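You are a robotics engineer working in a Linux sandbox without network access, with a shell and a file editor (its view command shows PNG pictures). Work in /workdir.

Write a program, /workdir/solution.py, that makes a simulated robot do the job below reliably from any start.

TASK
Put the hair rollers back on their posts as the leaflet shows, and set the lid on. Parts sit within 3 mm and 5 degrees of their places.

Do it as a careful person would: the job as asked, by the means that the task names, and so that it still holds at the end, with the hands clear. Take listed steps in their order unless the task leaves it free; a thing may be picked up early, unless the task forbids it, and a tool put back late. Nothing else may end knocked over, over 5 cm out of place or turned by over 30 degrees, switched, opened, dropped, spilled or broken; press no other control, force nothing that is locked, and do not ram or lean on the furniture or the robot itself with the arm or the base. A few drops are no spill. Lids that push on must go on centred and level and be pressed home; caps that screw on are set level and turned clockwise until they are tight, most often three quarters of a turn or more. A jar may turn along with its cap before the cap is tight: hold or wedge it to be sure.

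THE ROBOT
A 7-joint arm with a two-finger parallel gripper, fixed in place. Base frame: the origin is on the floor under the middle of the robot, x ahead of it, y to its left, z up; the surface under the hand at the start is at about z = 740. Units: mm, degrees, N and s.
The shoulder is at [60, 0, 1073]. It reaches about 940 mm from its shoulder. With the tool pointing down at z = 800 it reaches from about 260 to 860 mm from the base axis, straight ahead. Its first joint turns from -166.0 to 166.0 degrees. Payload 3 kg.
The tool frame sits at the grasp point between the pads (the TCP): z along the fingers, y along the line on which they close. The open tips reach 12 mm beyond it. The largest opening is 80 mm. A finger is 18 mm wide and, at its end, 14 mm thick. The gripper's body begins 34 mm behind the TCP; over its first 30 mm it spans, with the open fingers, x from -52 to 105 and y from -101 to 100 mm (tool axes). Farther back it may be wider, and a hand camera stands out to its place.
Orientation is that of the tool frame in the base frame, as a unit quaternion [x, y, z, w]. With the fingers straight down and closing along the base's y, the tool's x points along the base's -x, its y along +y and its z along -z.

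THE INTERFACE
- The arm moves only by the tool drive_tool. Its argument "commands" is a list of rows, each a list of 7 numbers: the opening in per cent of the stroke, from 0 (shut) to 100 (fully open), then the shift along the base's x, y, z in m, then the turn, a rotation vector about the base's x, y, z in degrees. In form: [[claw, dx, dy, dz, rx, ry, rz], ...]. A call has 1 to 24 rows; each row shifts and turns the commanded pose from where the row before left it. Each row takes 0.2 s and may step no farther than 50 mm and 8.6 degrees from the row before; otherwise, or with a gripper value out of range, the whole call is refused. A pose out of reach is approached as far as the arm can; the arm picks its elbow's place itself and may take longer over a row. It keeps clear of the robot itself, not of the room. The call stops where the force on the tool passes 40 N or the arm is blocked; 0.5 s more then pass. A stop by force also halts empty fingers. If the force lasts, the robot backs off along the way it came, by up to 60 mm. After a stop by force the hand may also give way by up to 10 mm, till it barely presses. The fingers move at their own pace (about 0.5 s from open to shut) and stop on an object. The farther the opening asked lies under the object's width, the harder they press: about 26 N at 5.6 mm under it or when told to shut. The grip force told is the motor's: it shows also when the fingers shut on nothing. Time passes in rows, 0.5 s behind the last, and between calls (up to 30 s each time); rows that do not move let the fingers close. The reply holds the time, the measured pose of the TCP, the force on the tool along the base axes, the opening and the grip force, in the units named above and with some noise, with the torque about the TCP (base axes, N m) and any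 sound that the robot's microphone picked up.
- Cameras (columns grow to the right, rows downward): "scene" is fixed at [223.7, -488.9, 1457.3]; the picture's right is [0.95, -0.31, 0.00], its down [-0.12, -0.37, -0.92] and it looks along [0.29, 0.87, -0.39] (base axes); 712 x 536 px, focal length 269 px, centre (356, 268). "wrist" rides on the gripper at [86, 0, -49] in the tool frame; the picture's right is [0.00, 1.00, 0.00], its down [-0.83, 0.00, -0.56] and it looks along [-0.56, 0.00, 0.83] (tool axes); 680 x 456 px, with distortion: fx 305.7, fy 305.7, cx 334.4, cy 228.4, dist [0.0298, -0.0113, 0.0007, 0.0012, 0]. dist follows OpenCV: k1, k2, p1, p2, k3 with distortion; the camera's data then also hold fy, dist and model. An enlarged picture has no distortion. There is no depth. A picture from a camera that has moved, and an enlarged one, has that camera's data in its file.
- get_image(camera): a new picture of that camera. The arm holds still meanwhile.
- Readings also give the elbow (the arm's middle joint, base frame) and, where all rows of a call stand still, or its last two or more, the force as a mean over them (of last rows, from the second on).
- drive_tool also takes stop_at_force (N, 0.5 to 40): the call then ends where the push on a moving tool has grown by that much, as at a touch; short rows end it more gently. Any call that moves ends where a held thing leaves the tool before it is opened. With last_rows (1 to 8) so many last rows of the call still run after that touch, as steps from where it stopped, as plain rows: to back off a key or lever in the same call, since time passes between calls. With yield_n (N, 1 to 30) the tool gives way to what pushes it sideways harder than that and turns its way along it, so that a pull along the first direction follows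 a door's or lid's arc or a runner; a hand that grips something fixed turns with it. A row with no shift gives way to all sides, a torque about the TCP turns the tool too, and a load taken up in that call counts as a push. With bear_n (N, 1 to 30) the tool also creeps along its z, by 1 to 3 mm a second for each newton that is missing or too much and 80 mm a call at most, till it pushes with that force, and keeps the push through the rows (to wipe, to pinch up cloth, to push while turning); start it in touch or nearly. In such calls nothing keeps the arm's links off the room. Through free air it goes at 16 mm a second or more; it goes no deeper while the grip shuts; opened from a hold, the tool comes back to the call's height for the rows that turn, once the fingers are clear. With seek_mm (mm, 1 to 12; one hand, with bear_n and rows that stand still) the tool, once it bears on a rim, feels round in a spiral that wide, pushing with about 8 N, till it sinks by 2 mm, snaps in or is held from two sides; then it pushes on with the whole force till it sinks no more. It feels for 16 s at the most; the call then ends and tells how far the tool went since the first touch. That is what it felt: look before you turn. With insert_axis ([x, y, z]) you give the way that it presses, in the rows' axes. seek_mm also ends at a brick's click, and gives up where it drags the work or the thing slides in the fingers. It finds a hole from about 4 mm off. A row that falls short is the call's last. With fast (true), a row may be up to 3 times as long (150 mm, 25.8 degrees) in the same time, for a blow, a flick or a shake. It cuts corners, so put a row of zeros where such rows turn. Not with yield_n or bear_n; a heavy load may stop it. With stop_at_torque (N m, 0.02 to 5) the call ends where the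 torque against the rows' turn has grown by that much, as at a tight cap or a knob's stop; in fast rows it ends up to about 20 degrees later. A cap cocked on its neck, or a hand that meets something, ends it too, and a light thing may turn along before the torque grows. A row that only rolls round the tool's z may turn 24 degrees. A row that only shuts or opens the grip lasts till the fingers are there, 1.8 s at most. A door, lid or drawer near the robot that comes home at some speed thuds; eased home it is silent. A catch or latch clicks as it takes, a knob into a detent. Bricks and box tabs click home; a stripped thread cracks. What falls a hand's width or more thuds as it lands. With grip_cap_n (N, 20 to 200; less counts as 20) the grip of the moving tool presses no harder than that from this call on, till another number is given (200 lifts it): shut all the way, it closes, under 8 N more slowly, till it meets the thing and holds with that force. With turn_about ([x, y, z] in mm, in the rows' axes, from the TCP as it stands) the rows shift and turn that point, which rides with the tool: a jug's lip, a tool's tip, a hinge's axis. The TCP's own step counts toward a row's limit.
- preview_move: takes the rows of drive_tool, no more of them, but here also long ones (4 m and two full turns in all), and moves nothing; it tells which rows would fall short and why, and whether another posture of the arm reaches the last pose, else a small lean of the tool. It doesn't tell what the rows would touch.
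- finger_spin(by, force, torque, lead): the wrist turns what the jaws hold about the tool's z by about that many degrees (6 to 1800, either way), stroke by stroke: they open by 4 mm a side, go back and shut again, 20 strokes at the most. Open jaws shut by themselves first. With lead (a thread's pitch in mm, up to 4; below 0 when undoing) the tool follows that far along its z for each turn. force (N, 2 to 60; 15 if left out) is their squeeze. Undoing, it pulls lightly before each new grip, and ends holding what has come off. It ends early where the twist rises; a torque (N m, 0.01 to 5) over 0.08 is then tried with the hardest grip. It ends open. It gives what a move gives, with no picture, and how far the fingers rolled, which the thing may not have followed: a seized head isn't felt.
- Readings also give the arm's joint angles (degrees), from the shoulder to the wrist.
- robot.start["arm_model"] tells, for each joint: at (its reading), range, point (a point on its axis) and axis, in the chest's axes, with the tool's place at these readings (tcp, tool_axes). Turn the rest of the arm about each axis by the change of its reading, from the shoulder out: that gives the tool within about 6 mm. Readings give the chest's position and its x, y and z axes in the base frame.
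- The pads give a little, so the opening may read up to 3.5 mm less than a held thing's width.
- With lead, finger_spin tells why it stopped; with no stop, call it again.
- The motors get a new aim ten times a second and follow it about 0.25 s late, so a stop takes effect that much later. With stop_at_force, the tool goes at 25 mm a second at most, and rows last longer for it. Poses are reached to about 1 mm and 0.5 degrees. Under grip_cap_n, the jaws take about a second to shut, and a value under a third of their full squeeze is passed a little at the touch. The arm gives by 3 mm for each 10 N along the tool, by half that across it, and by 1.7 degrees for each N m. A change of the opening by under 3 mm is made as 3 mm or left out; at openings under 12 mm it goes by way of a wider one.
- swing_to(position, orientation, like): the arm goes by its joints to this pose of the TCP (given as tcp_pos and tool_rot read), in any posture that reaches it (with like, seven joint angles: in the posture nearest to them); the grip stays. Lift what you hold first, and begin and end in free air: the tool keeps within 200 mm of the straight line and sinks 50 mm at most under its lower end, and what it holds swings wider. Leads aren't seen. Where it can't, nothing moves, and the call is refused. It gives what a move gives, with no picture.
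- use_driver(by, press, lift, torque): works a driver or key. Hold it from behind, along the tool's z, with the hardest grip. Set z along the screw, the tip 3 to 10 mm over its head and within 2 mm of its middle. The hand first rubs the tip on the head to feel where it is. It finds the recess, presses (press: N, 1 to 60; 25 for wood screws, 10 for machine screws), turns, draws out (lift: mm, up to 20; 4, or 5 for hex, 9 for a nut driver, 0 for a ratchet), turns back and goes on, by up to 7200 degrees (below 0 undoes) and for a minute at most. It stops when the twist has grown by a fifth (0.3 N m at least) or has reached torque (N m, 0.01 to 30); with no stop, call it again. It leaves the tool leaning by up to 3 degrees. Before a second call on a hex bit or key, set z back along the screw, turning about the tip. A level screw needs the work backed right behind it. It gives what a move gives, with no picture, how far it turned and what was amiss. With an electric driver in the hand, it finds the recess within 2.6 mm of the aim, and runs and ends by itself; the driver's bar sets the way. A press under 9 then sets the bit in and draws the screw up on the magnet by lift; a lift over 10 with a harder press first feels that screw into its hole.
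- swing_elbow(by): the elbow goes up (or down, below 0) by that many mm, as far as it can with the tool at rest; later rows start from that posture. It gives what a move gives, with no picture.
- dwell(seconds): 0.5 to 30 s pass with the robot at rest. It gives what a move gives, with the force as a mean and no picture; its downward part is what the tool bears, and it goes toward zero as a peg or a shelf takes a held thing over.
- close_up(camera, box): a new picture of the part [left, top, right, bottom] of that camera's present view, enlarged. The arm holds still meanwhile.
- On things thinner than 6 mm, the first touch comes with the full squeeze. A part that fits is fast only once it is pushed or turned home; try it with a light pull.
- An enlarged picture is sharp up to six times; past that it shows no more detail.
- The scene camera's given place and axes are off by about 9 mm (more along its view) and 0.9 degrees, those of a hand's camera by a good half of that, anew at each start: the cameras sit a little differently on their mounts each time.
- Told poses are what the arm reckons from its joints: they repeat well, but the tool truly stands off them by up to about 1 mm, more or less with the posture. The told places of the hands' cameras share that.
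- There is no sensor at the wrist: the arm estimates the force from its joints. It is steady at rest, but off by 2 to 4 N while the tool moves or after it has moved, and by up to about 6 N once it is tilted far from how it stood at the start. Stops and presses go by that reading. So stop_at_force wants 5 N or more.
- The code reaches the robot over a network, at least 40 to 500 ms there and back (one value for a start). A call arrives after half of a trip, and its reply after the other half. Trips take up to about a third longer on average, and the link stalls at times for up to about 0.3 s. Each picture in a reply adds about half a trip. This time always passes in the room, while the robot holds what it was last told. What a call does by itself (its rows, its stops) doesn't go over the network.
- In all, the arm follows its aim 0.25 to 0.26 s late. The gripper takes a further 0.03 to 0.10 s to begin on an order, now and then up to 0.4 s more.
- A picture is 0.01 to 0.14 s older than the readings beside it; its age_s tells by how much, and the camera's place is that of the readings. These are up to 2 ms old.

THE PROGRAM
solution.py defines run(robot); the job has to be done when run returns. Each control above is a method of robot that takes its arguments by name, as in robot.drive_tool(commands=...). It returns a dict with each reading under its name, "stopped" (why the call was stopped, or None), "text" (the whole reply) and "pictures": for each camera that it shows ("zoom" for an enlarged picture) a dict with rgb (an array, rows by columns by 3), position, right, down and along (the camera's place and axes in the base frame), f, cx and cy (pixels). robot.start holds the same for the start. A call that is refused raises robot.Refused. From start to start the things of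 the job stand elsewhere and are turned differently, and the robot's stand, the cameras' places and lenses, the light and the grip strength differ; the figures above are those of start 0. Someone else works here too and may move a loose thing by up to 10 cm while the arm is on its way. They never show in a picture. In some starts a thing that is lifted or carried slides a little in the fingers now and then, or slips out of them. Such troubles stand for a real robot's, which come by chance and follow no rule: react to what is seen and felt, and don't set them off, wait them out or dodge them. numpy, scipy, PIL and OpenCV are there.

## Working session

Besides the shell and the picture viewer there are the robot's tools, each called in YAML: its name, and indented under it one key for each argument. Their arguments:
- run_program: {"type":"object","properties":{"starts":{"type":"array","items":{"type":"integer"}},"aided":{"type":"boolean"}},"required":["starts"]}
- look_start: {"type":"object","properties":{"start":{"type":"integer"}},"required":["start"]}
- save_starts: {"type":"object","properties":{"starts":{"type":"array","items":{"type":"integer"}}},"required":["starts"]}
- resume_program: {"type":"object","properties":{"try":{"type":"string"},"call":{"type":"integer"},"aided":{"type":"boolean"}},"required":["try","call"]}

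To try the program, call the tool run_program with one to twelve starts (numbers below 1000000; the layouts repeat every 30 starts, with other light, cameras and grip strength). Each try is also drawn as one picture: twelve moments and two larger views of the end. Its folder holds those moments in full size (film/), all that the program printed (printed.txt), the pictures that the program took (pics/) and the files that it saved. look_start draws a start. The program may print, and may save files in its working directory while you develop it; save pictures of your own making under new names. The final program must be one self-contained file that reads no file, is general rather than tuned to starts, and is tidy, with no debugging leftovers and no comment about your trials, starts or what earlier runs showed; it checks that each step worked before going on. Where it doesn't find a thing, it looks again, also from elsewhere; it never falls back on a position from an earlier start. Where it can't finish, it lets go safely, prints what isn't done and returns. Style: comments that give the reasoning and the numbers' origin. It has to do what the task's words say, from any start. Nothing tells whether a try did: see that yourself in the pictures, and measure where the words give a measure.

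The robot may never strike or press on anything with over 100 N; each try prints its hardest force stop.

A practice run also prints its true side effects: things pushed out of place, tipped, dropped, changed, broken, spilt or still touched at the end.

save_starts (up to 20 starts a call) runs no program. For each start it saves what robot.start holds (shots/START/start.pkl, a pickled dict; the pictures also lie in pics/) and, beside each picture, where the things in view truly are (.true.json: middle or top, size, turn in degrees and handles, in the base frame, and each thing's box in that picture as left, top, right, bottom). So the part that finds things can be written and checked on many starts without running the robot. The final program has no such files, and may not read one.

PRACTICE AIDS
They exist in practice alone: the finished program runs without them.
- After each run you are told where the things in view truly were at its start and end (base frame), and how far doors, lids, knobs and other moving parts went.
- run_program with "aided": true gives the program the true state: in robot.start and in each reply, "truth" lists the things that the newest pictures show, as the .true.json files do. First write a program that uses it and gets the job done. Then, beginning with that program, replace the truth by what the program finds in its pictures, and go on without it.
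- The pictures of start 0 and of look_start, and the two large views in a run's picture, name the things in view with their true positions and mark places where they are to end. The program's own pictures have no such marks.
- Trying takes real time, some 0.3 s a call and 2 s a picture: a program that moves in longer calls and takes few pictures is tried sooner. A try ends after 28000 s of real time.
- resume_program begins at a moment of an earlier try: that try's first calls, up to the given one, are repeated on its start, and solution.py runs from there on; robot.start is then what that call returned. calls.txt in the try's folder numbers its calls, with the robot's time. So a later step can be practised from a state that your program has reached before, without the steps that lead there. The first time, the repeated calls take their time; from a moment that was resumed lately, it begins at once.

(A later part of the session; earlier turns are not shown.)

```bash
cd /workdir && ls && wc -l src/* && cat src/10_parts.py src/30_plan.py
```

```text
ba.py
build.sh
dev_survey.py
dev_tail.py
geo.py
m1.py
m2.py
m3.py
m4.py
m5.py
mont.py
pics
replay.py
runs
sheet.py
shots
sol.py
solution.py
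src
start0
t_col.py
t_heat.py
t_over.py
t_plan.py
t_post.py
truths.py
v
  166 src/10_parts.py
  238 src/30_plan.py
  227 src/35_grasp.py
  531 src/40_view.py
   83 src/60_arm.py
  144 src/80_job.py
 1389 total
"""Put the hair rollers on their posts as the leaflet shows, and set the lid on.

The leaflet's order is: four large rollers on the back row, four medium ones on the
middle row, five small ones on the front row, then the lid. A roller goes on with
its hole down and its red dot up.

The program finds the heater, calibrates the hand camera on the rollers' dots and then
repeats one loop: look, choose a grasp that is in reach and clear of everything, look
again, grip, measure the part in the fingers, place it, and check the result. A roller
that lies is first stood up on a free patch of the table.

Units are mm, degrees and N, in the base frame unless another is named.
"""
from dataclasses import dataclass

import cv2
import numpy as np
from scipy.ndimage import gaussian_filter1d, maximum_filter
from scipy.optimize import least_squares
from scipy.spatial.transform import Rotation

# ---------------------------------------------------------------------------------
# The parts. Their sizes are triangulated from enlarged hand-camera pictures.
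# The heater's frame has its origin on the table under the heater's middle, x towards
# the row of thick posts and y along the rows.
# ---------------------------------------------------------------------------------


@dataclass(frozen=True)
class Size:
    name: str
    radius: float       # of the cap and the foot; the ribbed body is RIB_DEPTH thinner
    hue: float          # degrees, after white balance
    post_radius: float
    row_x: float        # where its posts stand in the heater's frame
    row_y: tuple


SIZES = (   # in the leaflet's order
    Size("large", 18.3, 271, 9, 51, (84, 28, -28, -84)),
    Size("medium", 15.3, 342, 7, -2, (84, 28, -28, -84)),
    Size("small", 12.5, 178, 5, -50, (90, 45, 0, -45, -90)),
)
ROLLER_LENGTH = 62.0
RIB_DEPTH = 1.0
DOT_RADIUS = 3.1
HEATER_HALF = np.array([93.0, 125.0])   # the cream body
DECK_HALF = np.array([84.2, 116.2])     # the dark plate on it, round which the lid sits
RIM_HEIGHT, DECK_HEIGHT, POST_HEIGHT = 35.0, 39.0, 89.0     # over the table
POST_TAPER = 2.0                        # a post's flat tip is this much thinner
LID_HALF = np.array([120.5, 88.5])      # x along its handle
LID_HEIGHT = 78.0
HANDLE_HALF = np.array([28.0, 8.0])
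HANDLE_HEIGHT = 20.0
TABLE_GUESS = 740.0                     # from the task; measured again in the calibration

UP = np.array([0.0, 0.0, 1.0])


class Setback(Exception):
    """A step did not work; the job looks again and goes on from what it finds."""


def unit(v):
    return v / np.linalg.norm(v, axis=-1, keepdims=True)


def turn(axis, degrees):
    """Rotation matrices about a named axis, for one angle or an array of them."""
    vector = np.multiply.outer(np.radians(degrees), np.eye(3)["xyz".index(axis)])
    return Rotation.from_rotvec(vector).as_matrix()


def heading(v):
    return np.degrees(np.arctan2(v[..., 1], v[..., 0]))


def wrap(degrees, period=360):
    return (degrees + period / 2) % period - period / 2


def angle_between(a, b):
    return np.degrees(np.arccos(np.clip(np.sum(a * b, -1), -1, 1)))


def lattice(*values):
    """Every combination of the given values, one to a row."""
    return np.stack(np.meshgrid(*values, indexing="ij"), -1).reshape(-1, len(values)).astype(float)


@dataclass
class Frame:
    origin: np.ndarray
    axes: np.ndarray    # as columns

    @staticmethod
    def level(origin, yaw):
        return Frame(np.array(origin, float), turn("z", yaw))

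    @property
    def yaw(self):
        return heading(self.axes[:, 0])

    def outer(self, points):
        """Points of this frame in the frame around it."""
        return self.origin + np.asarray(points, float) @ self.axes.T

    def inner(self, points):
        return (np.asarray(points, float) - self.origin) @ self.axes

    def __matmul__(self, other):
        return Frame(self.outer(other.origin), self.axes @ other.axes)

    def inverse(self):
        return Frame(-self.origin @ self.axes, self.axes.T)

    def nudged(self, step):
        """Shifted by step[:3] and turned by step[3:], both in its own axes."""
        return self @ Frame(step[:3], Rotation.from_rotvec(step[3:], degrees=True).as_matrix())


@dataclass(eq=False)
class Roller:
    size: Size
    middle: np.ndarray
    axis: np.ndarray            # from the hole to the dot
    top_known: bool = True      # an outline alone leaves open which end is which

    @property
    def top(self):
        return self.middle + self.axis * ROLLER_LENGTH / 2

    @property
    def foot(self):
        return self.middle - self.axis * ROLLER_LENGTH / 2

    @property
    def upright(self):
        return self.axis[2] > 0.9

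    @property
    def lying(self):
        return abs(self.axis[2]) < 0.7

    def frame(self):
        """At its middle, with z along the axis and, if it lies, x level."""
        x = unit(np.cross(UP if self.lying else [0, 1, 0], self.axis))
        return Frame(self.middle, np.column_stack([x, np.cross(self.axis, x), self.axis]))

    def moved(self, frame):
        return Roller(self.size, frame.outer(self.middle), frame.axes @ self.axis, self.top_known)

    def rims(self, grow=0.0):
        """Points round its two ends."""
        angle = np.linspace(0, 2 * np.pi, 16, endpoint=False)
        ring = np.column_stack([np.cos(angle), np.sin(angle), 0 * angle]) * (self.size.radius + grow)
        end = UP * (ROLLER_LENGTH / 2 + grow)
        return self.frame().outer(np.vstack([ring - end, ring + end]))


def seats(heater):
    """The rollers as they are to end up, in the leaflet's order."""
    height = DECK_HEIGHT + ROLLER_LENGTH / 2
    return [Roller(size, heater.outer([size.row_x, y, height]), UP) for size in SIZES for y in size.row_y]


# ---------------------------------------------------------------------------------
# Reach and clearance. A pose of the hand is [x, y, z, yaw, pitch, roll]. With all three
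# angles zero the fingers point down and the camera is on the -x side. Pitch turns about
# the closing line and raises the camera; yaw is not wrapped, as it winds the last joint.
# ---------------------------------------------------------------------------------

STROKE = 80.0
FINGER_REACH = 12.0     # beyond the TCP
CAMERA_IN_TOOL = np.array([86.0, 0.0, -49.0])
CAMERA_SLANT = 34.0     # it looks towards the fingers by this much
# Link lengths, from robot.start["arm_model"].
SHOULDER = np.array([60.0, 0.0, 1073.0])
UPPER_ARM, FOREARM, FOREARM_KINK = 326.6, 392.8, 12.1
WRIST_BACK, WRIST_ASIDE = 207.0, 88.0
LAST_JOINT = (-209.0, 119.0)


def tool_axes(poses):
    poses = np.asarray(poses, float)
    down = np.diag([-1.0, 1.0, -1.0])
    return turn("z", poses[..., 3]) @ turn("x", poses[..., 5]) @ turn("y", poses[..., 4]) @ down


def tool_frame(pose):
    return Frame(np.array(pose[:3], float), tool_axes(pose))


def shifted(poses, shift):
    poses = np.array(poses, float)
    poses[..., :3] += shift
    return poses


def way_out(poses):
    """The direction in which the open fingers leave a part: upwards, square to the closing line."""
    closing = tool_axes(poses)[..., 1]
    return unit(UP - closing * closing[..., 2:])


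def posture(poses):
    """The arm with its elbow up: spare reach, spare angle of the wrist's joints, wrist, forearm."""
    axes = tool_axes(poses)
    along = axes[..., 2]
    knuckle = poses[:, :3] - WRIST_BACK * along
    forearm = unit(knuckle - SHOULDER)
    for _ in range(6):      # the wrist's offset lies in the plane of the forearm and the tool
        aside = unit(forearm - along * np.sum(forearm * along, 1, keepdims=True))
        wrist = knuckle - WRIST_ASIDE * aside
        span = np.linalg.norm(wrist - SHOULDER, axis=1)
        line = unit(wrist - SHOULDER)
        cosine = (span ** 2 + FOREARM ** 2 - UPPER_ARM ** 2) / (2 * span * FOREARM)
        dip = (np.arccos(np.clip(cosine, -1, 1)) - np.radians(FOREARM_KINK))[:, None]
        forearm = line * np.cos(dip) - unit(UP - line * line[:, 2:]) * np.sin(dip)
    last = np.degrees(np.arctan2(np.sum(aside * axes[..., 1], 1), -np.sum(aside * axes[..., 0], 1)))
    wound = heading(wrist - SHOULDER) - poses[:, 3]
    last = wound + wrap(last - wound)
    # With the tool in line with the forearm the wrist would have to flip over.
    bend = angle_between(forearm, along)
    spare_angle = np.min([last - LAST_JOINT[0], LAST_JOINT[1] - last, bend, 165 - bend], axis=0)
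    return UPPER_ARM + FOREARM - span, spare_angle, wrist, forearm


def balls(radius, *values):
    points = lattice(*values)
    return np.column_stack([points, np.full(len(points), radius)])


def finger_balls(width):
    """Both fingers as balls [x, y, z, radius]: 18 x 14 mm tips that slant outwards higher up."""
    one = np.vstack([balls(2, (-7, 0, 7), (2, 12), (10, 1, -8)),
                     balls(2, (-8, 0, 8), (9, 18), (-17,)),
                     balls(2, (-9, 0, 9), (13, 24), (-27,))]) + [0, width / 2, 0, 0]
    return np.vstack([one, one * [1, -1, 1, 1]])


# The rest of the hand, after the task's figures and side views from the scene camera.
HAND_BALLS = np.vstack([
    balls(10, (-10, 10), np.linspace(-91, 91, 15), (-44,)),     # the body's lower face
    balls(12, (-16, 16), np.linspace(-89, 89, 9), (-66, -92, -120)),
    balls(6, (-46, -32), (-15, 0, 15), (-52, -68, -83)),        # the box opposite the camera
    balls(24, (97,), (0,), (-66,)),                             # the camera
    balls(10, (45, 65), (0,), (-84,)),                          # its bracket
    balls(50, (0,), (0,), (-150, -190, -230, -270)),            # the last joint's housing
])

# What is built round the heater, in the heater's frame, triangulated like the parts.
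LEAFLET_HALF_WIDTH, LEAFLET_LENGTH, LEAFLET_LEAN = 210.0, 297.0, 25.0      # an A3 board that leans back
LEAFLET_NEAR_X = 210.0  # about here its foot is looked for
SIDE_WALL_Y, BACK_WALL_X, TABLE_FRONT_X = 385.0, 405.0, -340.0
NEIGHBOUR_Y = -388.0    # here another job's things begin
NEIGHBOUR_BOXES = (     # lower and upper corners
    ((-46, -520, 0), (136, -390, 74)),          # a wooden stand
    ((-30, -440, 0), (125, -398, 136)),         # the pumps that stand in it
    ((-135, -900, 0), (-85, -388, 30)),         # a row of collars
    ((-135, -1200, 0), (405, -520, 140)),       # a tray and bottles
)


def box_distance(points, low, high):
    beyond = np.maximum(np.subtract(low, points), np.subtract(points, high))
    return np.linalg.norm(np.maximum(beyond, 0), axis=-1) + np.minimum(beyond.max(-1), 0)


def rod_distance(points, middle, axis, radius, length):
    offset = points - middle
    along = offset @ axis
    out = np.sqrt(np.maximum(np.sum(offset * offset, -1) - along ** 2, 0)) - radius
    over = np.abs(along) - length / 2
    return np.hypot(np.maximum(out, 0), np.maximum(over, 0)) + np.minimum(np.maximum(out, over), 0)


def lid_balls():
    """The lid's lower and upper edge in its own frame, whose origin is under its middle."""
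    x, y = LID_HALF
    heights = (0, LID_HEIGHT)
    return np.vstack([balls(0, np.linspace(-x, x, 17), (-y, y), heights),
                      balls(0, (-x, x), np.linspace(-y, y, 13), heights)])


def roller_balls(roller):
    """A chain of balls that stands for a carried roller."""
    radius = roller.size.radius
    steps = np.linspace(-1, 1, 5)[:, None] * (ROLLER_LENGTH / 2 - radius / 2)
    return np.column_stack([roller.middle + steps * roller.axis, np.full(5, radius)])


class Bench:
    """Where things are, as far as is known, and how far the robot keeps from them."""

    def __init__(self, heater):
        self.heater = heater
        self.loose = []         # rollers that are not on a post
        self.filled = set()     # numbers of the seats that have their roller
        self.lid = None         # its frame, while it stands somewhere
        self.leaflet = None     # at the middle of its foot, z up its face and x into it

    @property
    def table(self):
        return self.heater.origin[2]

    def seated(self):
        return [seat for number, seat in enumerate(seats(self.heater)) if number in self.filled]

    def leaning(self, x, y):
        return self.heater @ Frame(np.array([x, y, 0.0]), turn("y", LEAFLET_LEAN))

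    def boards(self):
        """The leaning boards as (frame, half width). One that isn't located is taken to fill its whole stretch."""
        ours = (self.leaflet, LEAFLET_HALF_WIDTH + 2) if self.leaflet else (self.leaning(LEAFLET_NEAR_X - 20, 0), 350)
        return ours, (self.leaning(LEAFLET_NEAR_X, NEIGHBOUR_Y - 420), 400)

    def on_table(self, point):
        """Whether a roller can be there; this rules out the ones printed on the leaflet."""
        x, y, _ = self.heater.inner(point)
        for board, half in self.boards():
            depth, aside, _ = board.inner([point[0], point[1], self.table])
            if depth > -5 and abs(aside) < half + 3:
                return False
        return TABLE_FRONT_X - 20 < x < BACK_WALL_X and NEIGHBOUR_Y - 200 < y < SIDE_WALL_Y

    def distance(self, points, ignore=()):
        """From points to the nearest thing other than the table top."""
        local = self.heater.inner(points)
        found = [SIDE_WALL_Y - local[..., 1], BACK_WALL_X - local[..., 0],
                 box_distance(local, (*-HEATER_HALF, -50), (*HEATER_HALF, DECK_HEIGHT))]
        found += [box_distance(local, low, high) for low, high in NEIGHBOUR_BOXES]
        found += [box_distance(board.inner(points), (0, -half, -100), (200, half, LEAFLET_LENGTH))
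                  for board, half in self.boards()]
        if self.lid is not None and "lid" not in ignore:
            found.append(box_distance(self.lid.inner(points), (*-LID_HALF, -50), (*LID_HALF, LID_HEIGHT)))
        nearest = np.min(found, axis=0)

        # Posts and rollers concern only the points that are low down.
        low = local[..., 2] < DECK_HEIGHT + ROLLER_LENGTH + 90
        rods = [(self.heater.outer([size.row_x, y, POST_HEIGHT / 2]), UP, size.post_radius, POST_HEIGHT)
                for size in SIZES for y in size.row_y]
        rods += [(roller.middle, roller.axis, roller.size.radius, ROLLER_LENGTH)
                 for roller in self.loose + self.seated() if roller not in ignore]
        low_points = points[low]
        nearest[low] = np.min([nearest[low]] + [rod_distance(low_points, *rod) for rod in rods], axis=0)
        return nearest

    def clearance(self, poses, width, ignore=(), load=None):
        """The least gap round the fingers, hand, wrist and load (balls in the tool frame) at each pose."""
        poses = np.atleast_2d(poses)
        fingers = finger_balls(width)
        hand = np.vstack([fingers, HAND_BALLS] + ([] if load is None else [load]))
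        points = poses[:, None, :3] + hand[:, :3] @ tool_axes(poses).transpose(0, 2, 1)
        _, _, wrist, forearm = posture(poses)
        arm = wrist[:, None] - forearm[:, None] * np.array([0, 80, 160, 240])[:, None]
        points = np.concatenate([points, arm], axis=1)
        radius = np.r_[hand[:, 3], np.full(4, 72)]
        over_table = points[..., 2] - self.table - radius
        # The table's height is well known, so the finger tips need only 1.5 mm over it.
        tips = over_table[:, :len(fingers)]
        tips[tips > 1.5] = np.inf
        over_table[:, len(fingers) + len(HAND_BALLS):len(hand)] = np.inf    # a load may be set down on it
        return np.minimum(self.distance(points, ignore) - radius, over_table).min(axis=1)

    def best_pose(self, poses, width, ignore=(), dislike=0.0, load=None, least_gap=2.5):
        """The pose in reach that is roomiest, there and on the way down to it, and its cost.

        dislike is added to each pose's cost. Returns (None, inf) if no pose will do.
        """
        spare, spare_angle, _, _ = posture(poses)
        # Near full stretch or a joint's stop the arm follows badly, so those poses cost more.
        cost = dislike + awkwardness(poses) + 0.4 * np.maximum(25 - spare, 0) + 0.3 * np.maximum(30 - spare_angle, 0)
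        keep = np.flatnonzero((spare > 6) & (spare_angle > 12))
        gap = np.full(len(poses), np.inf)
        for back in (0, 12, 30, 60):
            if len(keep):
                there = shifted(poses[keep], back * way_out(poses[keep]))
                gap[keep] = np.minimum(gap[keep], self.clearance(there, width, ignore, load))
                keep = keep[gap[keep] > least_gap]
        if not len(keep):
            return None, np.inf
        cost = cost[keep] + 0.25 * np.maximum(12 - gap[keep], 0) ** 2
        return poses[keep[cost.argmin()]], cost.min()


def wound_yaws(point, yaws):
    """Each of these yaws in the windings that the last joint may allow at that point."""
    ahead = heading(np.asarray(point) - SHOULDER)
    yaws = ahead + wrap(np.asarray(yaws, float) - ahead)
    yaws = np.concatenate([yaws, yaws + 360])
    return yaws[(yaws > ahead - 130) & (yaws < ahead + 230)]


def poses_at(point, yaws, pitches, rolls=(0,)):
    return lattice(*np.asarray(point)[:, None], wound_yaws(point, yaws), pitches, rolls)


def awkwardness(poses):
    """Other things being equal, the hand stands upright with its camera towards the robot."""
    swung = np.abs(poses[:, 3] - heading(poses[:, :3] - SHOULDER))
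    return 0.01 * swung + 0.1 * np.abs(poses[:, 4]) + 0.3 * np.abs(poses[:, 5])
```

```bash
cd /workdir && cat src/35_grasp.py src/60_arm.py src/80_job.py
```

```text
# ---------------------------------------------------------------------------------
# Grasps and places
# ---------------------------------------------------------------------------------

GRIP_DEPTH = 8.0    # under a roller's top: the pads cover its cap, and only the slim tips go between neighbours
TAKE_GAP, LEAVE_GAP = 6.0, 3.0      # between a pad and the part, on the way to it and from it
ALL_ROUND = np.arange(0, 360, 7.5)
PITCHES = (0, 10, -10, 20, -20, 30, 40, 46)     # lowered by over 20 degrees the camera is the hand's lowest part
STAND_PITCH = 45.0  # half the quarter turn that stands a roller up


@dataclass
class Grasp:
    pose: np.ndarray
    span: float     # the part's width between the pads
    cost: float


def cheapest(grasps):
    return min((grasp for grasp in grasps if grasp.pose is not None), key=lambda grasp: grasp.cost, default=None)


def top_grasp(bench, roller, pitches, gap=TAKE_GAP, ignore=()):
    """For a roller that stands, on the table or on its post."""
    span = 2 * roller.size.radius
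    poses = poses_at(roller.middle + UP * (ROLLER_LENGTH / 2 - GRIP_DEPTH), ALL_ROUND, pitches)
    poses, lifts = raised(poses, (0, 4))
    pose, cost = bench.best_pose(poses, span + 2 * gap, [roller, *ignore], lifts)
    return cheapest([Grasp(pose, span, cost)])


def mounting_grasp(bench, roller, seat):
    """A grasp whose pitch also suits the post, since the roller keeps its tilt in the fingers."""
    options = []
    for pitch in PITCHES:
        take = top_grasp(bench, roller, (pitch,))
        leave = take and top_grasp(bench, seat, (pitch,), LEAVE_GAP, [roller])
        if leave:
            options.append(Grasp(take.pose, take.span, take.cost + leave.cost))
    return cheapest(options)


def raised(poses, lifts):
    """Each pose drawn back by each lift, which keeps the finger tips off the table; and those lifts."""
    return (np.vstack([shifted(poses, lift * way_out(poses)) for lift in lifts]), np.repeat(lifts, len(poses)))


def standing_up_poses(roller):
    """Across a lying roller's cap, slanted towards its hole."""
    point = roller.top - 12 * roller.axis
    return raised(poses_at(point, [heading(roller.axis)], (STAND_PITCH - 3, STAND_PITCH), (-6, 0, 6)), (1, 3, 5))


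def standing_up_grasp(bench, roller, ignore=()):
    poses, lifts = standing_up_poses(roller)
    span = 2 * roller.size.radius
    pose, cost = bench.best_pose(poses, span + 2 * TAKE_GAP, [roller, *ignore], 0.5 * lifts)
    return cheapest([Grasp(pose, span, cost)])


def carrying_grasp(bench, roller, ignore=()):
    """Any grasp that gets a roller out of where it is: from above, across it, or by its two ends."""
    if not roller.lying:
        return top_grasp(bench, roller, PITCHES, ignore=ignore)
    along = heading(roller.axis) + np.array([0, 180])
    pitches = (-20, -10, 0, 10, 20, 30, 38, 45)
    across = [poses_at(roller.middle + shift * roller.axis, along, pitches, np.arange(-21, 22, 7))
              for shift in (0, -10, 10, -20, 20)]
    families = ((np.vstack(across), 2 * roller.size.radius, 0),
                (poses_at(roller.middle, along + 90, pitches), ROLLER_LENGTH, 6))
    options = []
    for poses, span, dislike in families:
        poses, lifts = raised(poses, (0, 3, 6))
        off_middle = np.abs((poses[:, :3] - roller.middle) @ roller.axis)
        pose, cost = bench.best_pose(poses, span + 2 * TAKE_GAP, [roller, *ignore], dislike + 0.5 * lifts + 0.1 * off_middle)
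        options.append(Grasp(pose, span, cost))
    return cheapest(options)


def holding_poses(held, middle, yaws, lying=False):
    """Poses that put a held roller (in the tool frame) at middle, upright or level."""
    x, y, z = held.axis * [-1, 1, -1]       # as the hand holds it with all angles zero
    if not lying:
        sign = 1 if held.top_known else np.sign(z)
        pitch, roll = np.degrees([np.arctan2(-sign * x, sign * z), np.arctan2(sign * y, np.hypot(x, z))])
    elif abs(y) < 0.7:
        pitch, roll = np.degrees(np.arctan(z / x)), 0
    else:
        pitch, roll = 0, -np.degrees(np.arctan(z / y))
    poses = poses_at(middle, yaws, (pitch,), (roll,))
    return shifted(poses, -tool_axes(poses) @ held.middle)


def free_spots(bench, near):
    """Places on the table with room round them, the nearest and roomiest first."""
    spots = bench.heater.outer(lattice(np.arange(TABLE_FRONT_X + 90, 160, 30), np.arange(-330, 241, 30), (20,)))
    room = bench.distance(spots)
    cost = 0.1 * np.linalg.norm(spots - near, axis=1) - np.minimum(room, 110)
    return [spots[n] - 20 * UP for n in np.argsort(cost) if room[n] > 45]


def spot_to_stand(bench, held, span, near):
    """The pose in which to stand the held roller on the table."""
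    options = []
    for spot in free_spots(bench, near)[:40]:
        poses = holding_poses(held, spot + UP * ROLLER_LENGTH / 2, ALL_ROUND[::2])
        pose, cost = bench.best_pose(poses, span + 2 * TAKE_GAP, least_gap=4)
        if pose is not None:
            options.append(Grasp(pose, span, cost))
        if len(options) == 5:
            break
    return cheapest(options)


def spot_to_lay(bench, held, span, near):
    """The pose in which to lay the held roller down, turned so that it can then be stood up."""
    options = []
    for spot in free_spots(bench, near)[:40]:
        poses = holding_poses(held, spot + UP * (held.size.radius + 0.5), ALL_ROUND[::3], lying=True)
        for pose in poses:
            pose, cost = bench.best_pose(np.array([shifted(pose, lift * UP) for lift in (0, 2, 4)]),
                                         span + 2 * LEAVE_GAP, dislike=np.array([0, 4, 8]))
            after = pose is not None and standing_up_grasp(bench, held.moved(tool_frame(pose)))
            if after:
                options.append(Grasp(pose, span, cost + 2 * after.cost))
        if len(options) >= 25:
            break
    return cheapest(options)


HANDLE_GRIP = LID_HEIGHT + HANDLE_HEIGHT - 4    # the slanted finger tips stay 1 mm over the lid
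HANDLE_SPAN = 2 * HANDLE_HALF[1]


def lid_seat(heater):
    return heater @ Frame.level([0, 0, RIM_HEIGHT], 90)


def handle_pose(bench, lid, pitches):
    poses = poses_at(lid.outer(HANDLE_GRIP * UP), lid.yaw + np.array([0, 180]), pitches)
    return bench.best_pose(poses, HANDLE_SPAN + 2 * TAKE_GAP, ["lid"], least_gap=8)


def lid_grasp(bench, lid):
    """A grasp across the handle whose pitch suits both the lid's place and the heater."""
    options = []
    for pitch in (0, 8, -8, 16, -14, 24, 32):
        (pose, take), (_, leave) = handle_pose(bench, lid, (pitch,)), handle_pose(bench, lid_seat(bench.heater), (pitch,))
        if np.isfinite(take + leave):
            options.append(Grasp(pose, HANDLE_SPAN, take + leave))
    return cheapest(options)


def lid_drag(bench):
    """How to slide a lid whose handle is out of reach: the pose that presses on its top, and the shift."""
    lid, edge = bench.lid, lid_balls()[:, :3]
    shifts = lattice(np.arange(-180, 1, 20), np.arange(-60, 1, 15), (0,)) @ bench.heater.axes.T
    options = []
    for shift in sorted(shifts, key=np.linalg.norm)[1:]:
        goal = Frame(lid.origin + shift, lid.axes)
        gaps = [bench.distance(lid.outer(edge) + part * shift, ["lid"]).min() for part in (0, 0.3, 0.6, 1)]
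        over_edge = bench.heater.inner(goal.outer(edge))[:, 0].min() < TABLE_FRONT_X + 10
        grasp = None if over_edge or min(gaps[1:]) < min(gaps[0] - 1, 15) else lid_grasp(bench, goal)
        if grasp:
            # Pulled by a point ahead of its middle, the lid trails without turning.
            point = lid.outer(LID_HEIGHT * UP) + 85 * unit(shift) + FINGER_REACH * UP
            pose, cost = bench.best_pose(poses_at(point, ALL_ROUND, (0, 10, 20, 30, 40)), 0, ["lid"], least_gap=8)
            if pose is not None and (np.abs(lid.inner(point)[:2]) < LID_HALF - 15).all():
                options.append((cost + 2 * grasp.cost + 0.03 * np.linalg.norm(shift), pose, shift))
    return min(options, key=lambda option: option[0])[1:] if options else None


def viewpoint(bench, target, yaws, slant, distance):
    """A pose that shows the target from that far, with the camera looking about that way.

    slant is the sight line's angle from straight down. The target is kept in the part
    of the picture that the fingers leave free. Returns None if there is no such pose.
    """
    yaws = np.atleast_1d(yaws)
    poses, dislike = [], []
    for swing, more_slant in lattice((0, -15, 15, -35, 35, -60, 60), (0, -10, 10, 20)):
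        sight = np.radians(slant + more_slant)
        some = poses_at(target, yaws + swing, np.arange(-20, 41, 10))
        off_centre = np.abs(slant + more_slant - (CAMERA_SLANT - 8 - some[:, 4]))
        some = some[off_centre < 17]
        level = turn("z", some[:, 3])[..., 0]
        eye = -distance * (np.sin(sight) * level - np.cos(sight) * UP)
        poses.append(shifted(some, eye - tool_axes(some) @ CAMERA_IN_TOOL))
        dislike.append(0.25 * abs(swing) + 0.4 * abs(more_slant) + 0.15 * off_centre[off_centre < 17])
    return bench.best_pose(np.vstack(poses), STROKE, dislike=np.concatenate(dislike), least_gap=15)[0]


def between(start, goal, stride, twist=6.0):
    """Evenly spaced poses from just after start to goal."""
    turned = np.linalg.norm(goal[3:] - start[3:]) * 1.2     # a bound on the true turn at the pitches used
    count = int(np.ceil(max(np.linalg.norm(goal[:3] - start[:3]) / stride, turned / twist, 1)))
    return np.linspace(start, goal, count + 1)[1:]


def route(bench, start, goal, height, width, load=None):
    """Way points: up to that height over the table, across, and down to the goal.

    Where the hand would brush something as it turns, it first draws back towards the robot.
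    """
    def aloft(pose):
        return shifted(pose, UP * max(bench.table + height - pose[2], 0))

    def drawn_in(pose, by):
        return shifted(pose, -by * unit((pose[:3] - SHOULDER) * [1, 1, 0]))

    first, last = aloft(start), aloft(goal)
    best = None
    for out, back, higher in sorted(lattice((0, 90, 180), (0, 90, 180), (0, 70)), key=sum):
        way = [first, shifted(drawn_in(first, out), higher * UP), shifted(drawn_in(last, back), higher * UP), last]
        poses = np.vstack([between(a, b, 25, 10) for a, b in zip(way, way[1:])])
        spare, spare_angle, _, _ = posture(poses)
        gaps = bench.clearance(poses, width, load=load)
        # Nothing on the way should be tighter than the ends are anyway.
        margin = min(np.min(values - min(wish, values[0], values[-1]))
                     for values, wish in ((gaps, 25), (spare, 15), (spare_angle, 12)))
        if best is None or margin > best[0]:
            best = margin, way
        if margin > -1:
            break
    return best[1] + [goal]


# ---------------------------------------------------------------------------------
# The arm
# ---------------------------------------------------------------------------------


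class Arm:
    """Moves by poses, and takes pictures with the hand camera."""

    def __init__(self, robot):
        self.robot = robot
        self.camera = Camera()
        self.claw = 100.0
        self.note(robot.start)
        self.mount = tool_frame(self.pose).inverse() @ told_frame(robot.start["pictures"]["wrist"])

    def note(self, reply):
        self.width, self.joints = reply["gripper_width"], reply["joint angles"]
        self.force = np.array(reply["force"], float)
        self.locate(Frame(np.array(reply["tcp_pos"], float), Rotation.from_quat(reply["tool_rot"]).as_matrix()))

    def locate(self, tool):
        yaw, roll, pitch = Rotation.from_matrix(tool.axes @ np.diag([-1, 1, -1])).as_euler("ZXY", degrees=True)
        wound = heading(tool.origin - SHOULDER) - self.joints[6]
        self.pose = np.array([*tool.origin, wound + wrap(yaw - wound), pitch, roll])

    def send(self, rows, **options):
        """Run rows in calls of 24 at most. Returns why they were stopped, or None."""
        for first in range(0, len(rows), 24):
            commands = [[self.claw, *map(float, row)] for row in rows[first:first + 24]]
            reply = self.robot.drive_tool(commands=commands, **options)
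            self.note(reply)
            if reply["stopped"]:
                return reply["stopped"]
        return None

    def drive(self, way, stride=40.0, rest=0, **options):
        """Go through the way points. Returns why the arm was stopped, or None."""
        poses = [self.pose]
        for goal in way:
            if np.abs(goal - poses[-1]).max() > 0.05:
                poses.extend(between(poses[-1], np.asarray(goal), stride))
        poses = np.array(poses)
        axes = tool_axes(poses)
        turns = [Rotation.from_matrix(b @ a.T).as_rotvec(degrees=True) for a, b in zip(axes, axes[1:])]
        rows = [np.r_[step / 1000, twist] for step, twist in zip(np.diff(poses[:, :3], axis=0), turns)]
        return self.send(rows + [np.zeros(6)] * rest, **options)

    def move(self, way, stride=40.0):
        """Go through free air, and check that the arm got there."""
        stopped = self.drive(way, stride, rest=1)
        miss = np.abs(self.pose - way[-1])
        if not stopped and (miss[:3].max() > 2.5 or miss[3:].max() > 1.5) and miss.max() < 30:
            stopped = self.drive(way[-1:], stride, rest=1)
            miss = np.abs(self.pose - way[-1])
        if stopped or miss[:3].max() > 5 or miss[3:].max() > 3:
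            raise Setback(f"the arm did not get where it was sent ({stopped or np.round(miss)})")

    def feel(self, goal, force):
        """Go slowly towards a pose until the push has grown by force. Returns how far short the tool ends."""
        start = self.pose
        stopped = self.drive([goal], stride=5.0, stop_at_force=force)
        return stopped, (goal - self.pose)[:3] @ unit((goal - start)[:3])

    def open_to(self, width):
        self.claw = float(np.clip(100 * width / STROKE, 0, 100))
        self.send([np.zeros(6)] * 2)

    def holds(self, span):
        """Whether the fingers stand as they do on a part that wide: the pads give by up to 3.5 mm."""
        return self.claw == 0 and span - 6 < self.width < span + 2.5

    def view(self, picture):
        tool = told_frame(picture) @ self.mount.inverse()
        view = View(picture, self.camera, tool)
        view.hide_fingers(self.width)
        return view

    def look(self):
        view = self.view(self.robot.get_image(camera="wrist")["pictures"]["wrist"])
        self.locate(view.tool)      # the camera's pose is told more finely, and later, than the tool's
        return view


# ---------------------------------------------------------------------------------
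# The job
# ---------------------------------------------------------------------------------

CARRY_HEIGHT = 185.0    # of the TCP over the table: a carried roller clears the seated ones by 30 mm
HOVER = 65.0            # over a grasp, for the last look at it
# Looks over the table as (x, y, yaw, slant, distance) in the heater's frame. They cover it from
# the front edge to the leaflet, and from all sides, which is what the calibration needs.
ROUND_OF_LOOKS = ((0, -10, 0, 15, 270), (-130, -200, -10, 15, 290), (20, -240, -70, 25, 280),
                  (170, -240, -10, 20, 270), (40, -200, 70, 25, 290), (90, -110, 150, 15, 270))


class Job:
    def __init__(self, robot):
        self.robot, self.arm = robot, Arm(robot)
        self.bench = None
        self.held = None        # the roller in the fingers, in the tool frame
        self.span = 0.0

    # ----- getting about

    def travel(self, goal, height=CARRY_HEIGHT, load=None):
        if self.held:
            load = roller_balls(self.held)
        width = max(self.arm.width, self.arm.claw * STROKE / 100)
        self.arm.move(route(self.bench, self.arm.pose, goal, height, width, load), 40.0 if load is None else 30.0)

    def look_at(self, target, yaws, slant, distance):
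        pose = viewpoint(self.bench, target, yaws, slant, distance)
        if pose is None:
            raise Setback("there is no pose to look from")
        self.travel(pose)
        return self.arm.look()

    # ----- finding things

    def heater_guesses(self):
        """Where the heater seems to be: in the first pictures, then in a sweep of the hand round the robot."""
        pictures = self.robot.start["pictures"]
        scene = Camera()
        yield spot_heater(View(pictures["scene"], scene), (250, 250), 650)
        view = self.arm.view(pictures["wrist"])
        yield spot_heater(view, view.frame.origin, 550)
        for bearing in (30, 65, 100, -5, -40):
            # This close to the robot and this high the hand is clear of the bench, wherever that is.
            goal = np.array([*(SHOULDER + turn("z", bearing) @ [400, 0, 20]), bearing, 0, 0])
            self.arm.move([goal])
            view = self.arm.look()
            yield spot_heater(view, view.frame.origin, 550)

    def find_heater(self):
        for guess in self.heater_guesses():
            if guess is None:
                continue
            # Its x axis is first taken to point away from the robot; the posts then tell.
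            away = guess.axes[:, 0] @ (guess.origin - SHOULDER) > 0
            self.bench = Bench(Frame.level(guess.origin, guess.yaw + 180 * (not away)))
            view = self.look_at(guess.outer(UP * DECK_HEIGHT), self.bench.heater.yaw, 25, 330)
            self.arm.camera.balance(view.rgb)
            near = spot_heater(view, guess.origin, 120)
            if near is None:
                continue
            heater, found = fit_heater(near, [view], (8, 5, 3), height_give=5)
            if found > 0.5:
                ways = [Frame.level([*heater.origin[:2], TABLE_GUESS], heater.yaw + flip) for flip in (0, 180)]
                self.bench = Bench(max(ways, key=lambda way: post_contrast(way, view).sum()))
                return
        raise Setback("the heater is not to be seen")

    def find_leaflet(self):
        bench = self.bench
        for aside, distance in ((0, 450), (-100, 400), (80, 500)):
            view = self.look_at(bench.heater.outer([LEAFLET_NEAR_X, aside, 50]), bench.heater.yaw, 50, distance)
            bench.leaflet = find_leaflet(view, bench)
            if bench.leaflet:
                return view

    def look_round(self, shift=(0, 0)):
        heater = self.bench.heater
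        return [self.look_at(heater.outer([x + shift[0], y + shift[1], 40]), heater.yaw + yaw, slant, distance)
                for x, y, yaw, slant, distance in ROUND_OF_LOOKS]

    def set_up(self):
        """Find the heater, leaflet, lid and rollers, and calibrate the camera on the way."""
        self.find_heater()
        bench, camera = self.bench, self.arm.camera
        leaflet_view = self.find_leaflet()
        views = []
        for shift in ((0, 0), (-50, 40)):
            views += self.look_round(shift)
            calibrate(camera, views, bench)
            dots, miss = calibrate(camera, views, bench)      # once more, as the dots are now found better
            if miss < 0.6:
                break
        else:
            raise Setback("the camera could not be calibrated")
        over_table = dots[:, 2] - ROLLER_LENGTH
        table = np.median(np.where(over_table > bench.table + DECK_HEIGHT / 2, over_table - DECK_HEIGHT, over_table))
        heater = Frame.level([*bench.heater.origin[:2], table], bench.heater.yaw)
        bench.heater, found = fit_heater(heater, views, (10, 6, 3, 2))
        if found < 0.5:
            raise Setback("the heater's edge does not fit the pictures")
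        if leaflet_view:
            bench.leaflet = find_leaflet(leaflet_view, bench) or bench.leaflet
        self.take_stock(views)
        self.find_lid()

    def take_stock(self, views):
        """List the loose rollers afresh from several views."""
        bench = self.bench
        bench.filled = {number for number, seat in enumerate(seats(bench.heater))
                        if any(is_seated(view, seat) for view in views)}
        sightings = [(view, roller) for view in views for roller in rollers_in(view, bench)]
        # Dots are surer than outlines, and near sightings surer than far ones.
        sightings.sort(key=lambda s: (not s[1].top_known, np.linalg.norm(s[1].middle - s[0].frame.origin)))
        bench.loose = []
        for _, roller in sightings:
            if not any(in_each_other(roller, other) for other in bench.loose) and not denied(views, roller, bench):
                bench.loose.append(roller)

    def update(self, view):
        """Bring the list of loose rollers up to date with one more picture."""
        bench = self.bench
        seen = rollers_in(view, bench)
        kept = [old for old in bench.loose
                if not any(in_each_other(old, new) for new in seen) and not denied([view], old, bench)]
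        for new in seen:
            old = same_roller(new, bench.loose)
            if old and old.top_known and not new.top_known:
                new.axis, new.top_known = new.axis * np.sign(new.axis @ old.axis), True
        bench.loose = kept + seen

    def find_lid(self):
        bench = self.bench
        places = [] if bench.lid is None else [bench.heater.inner(bench.lid.origin)[:2]]
        for x, y in places + [(-20, 240), (-170, 200), (-200, -50), (60, -250)]:
            view = self.look_at(bench.heater.outer([x, y, LID_HEIGHT]), bench.heater.yaw, 30, 270)
            lid = find_lid(view, bench)
            if lid:
                bench.lid = lid
                return
        bench.lid = None
```

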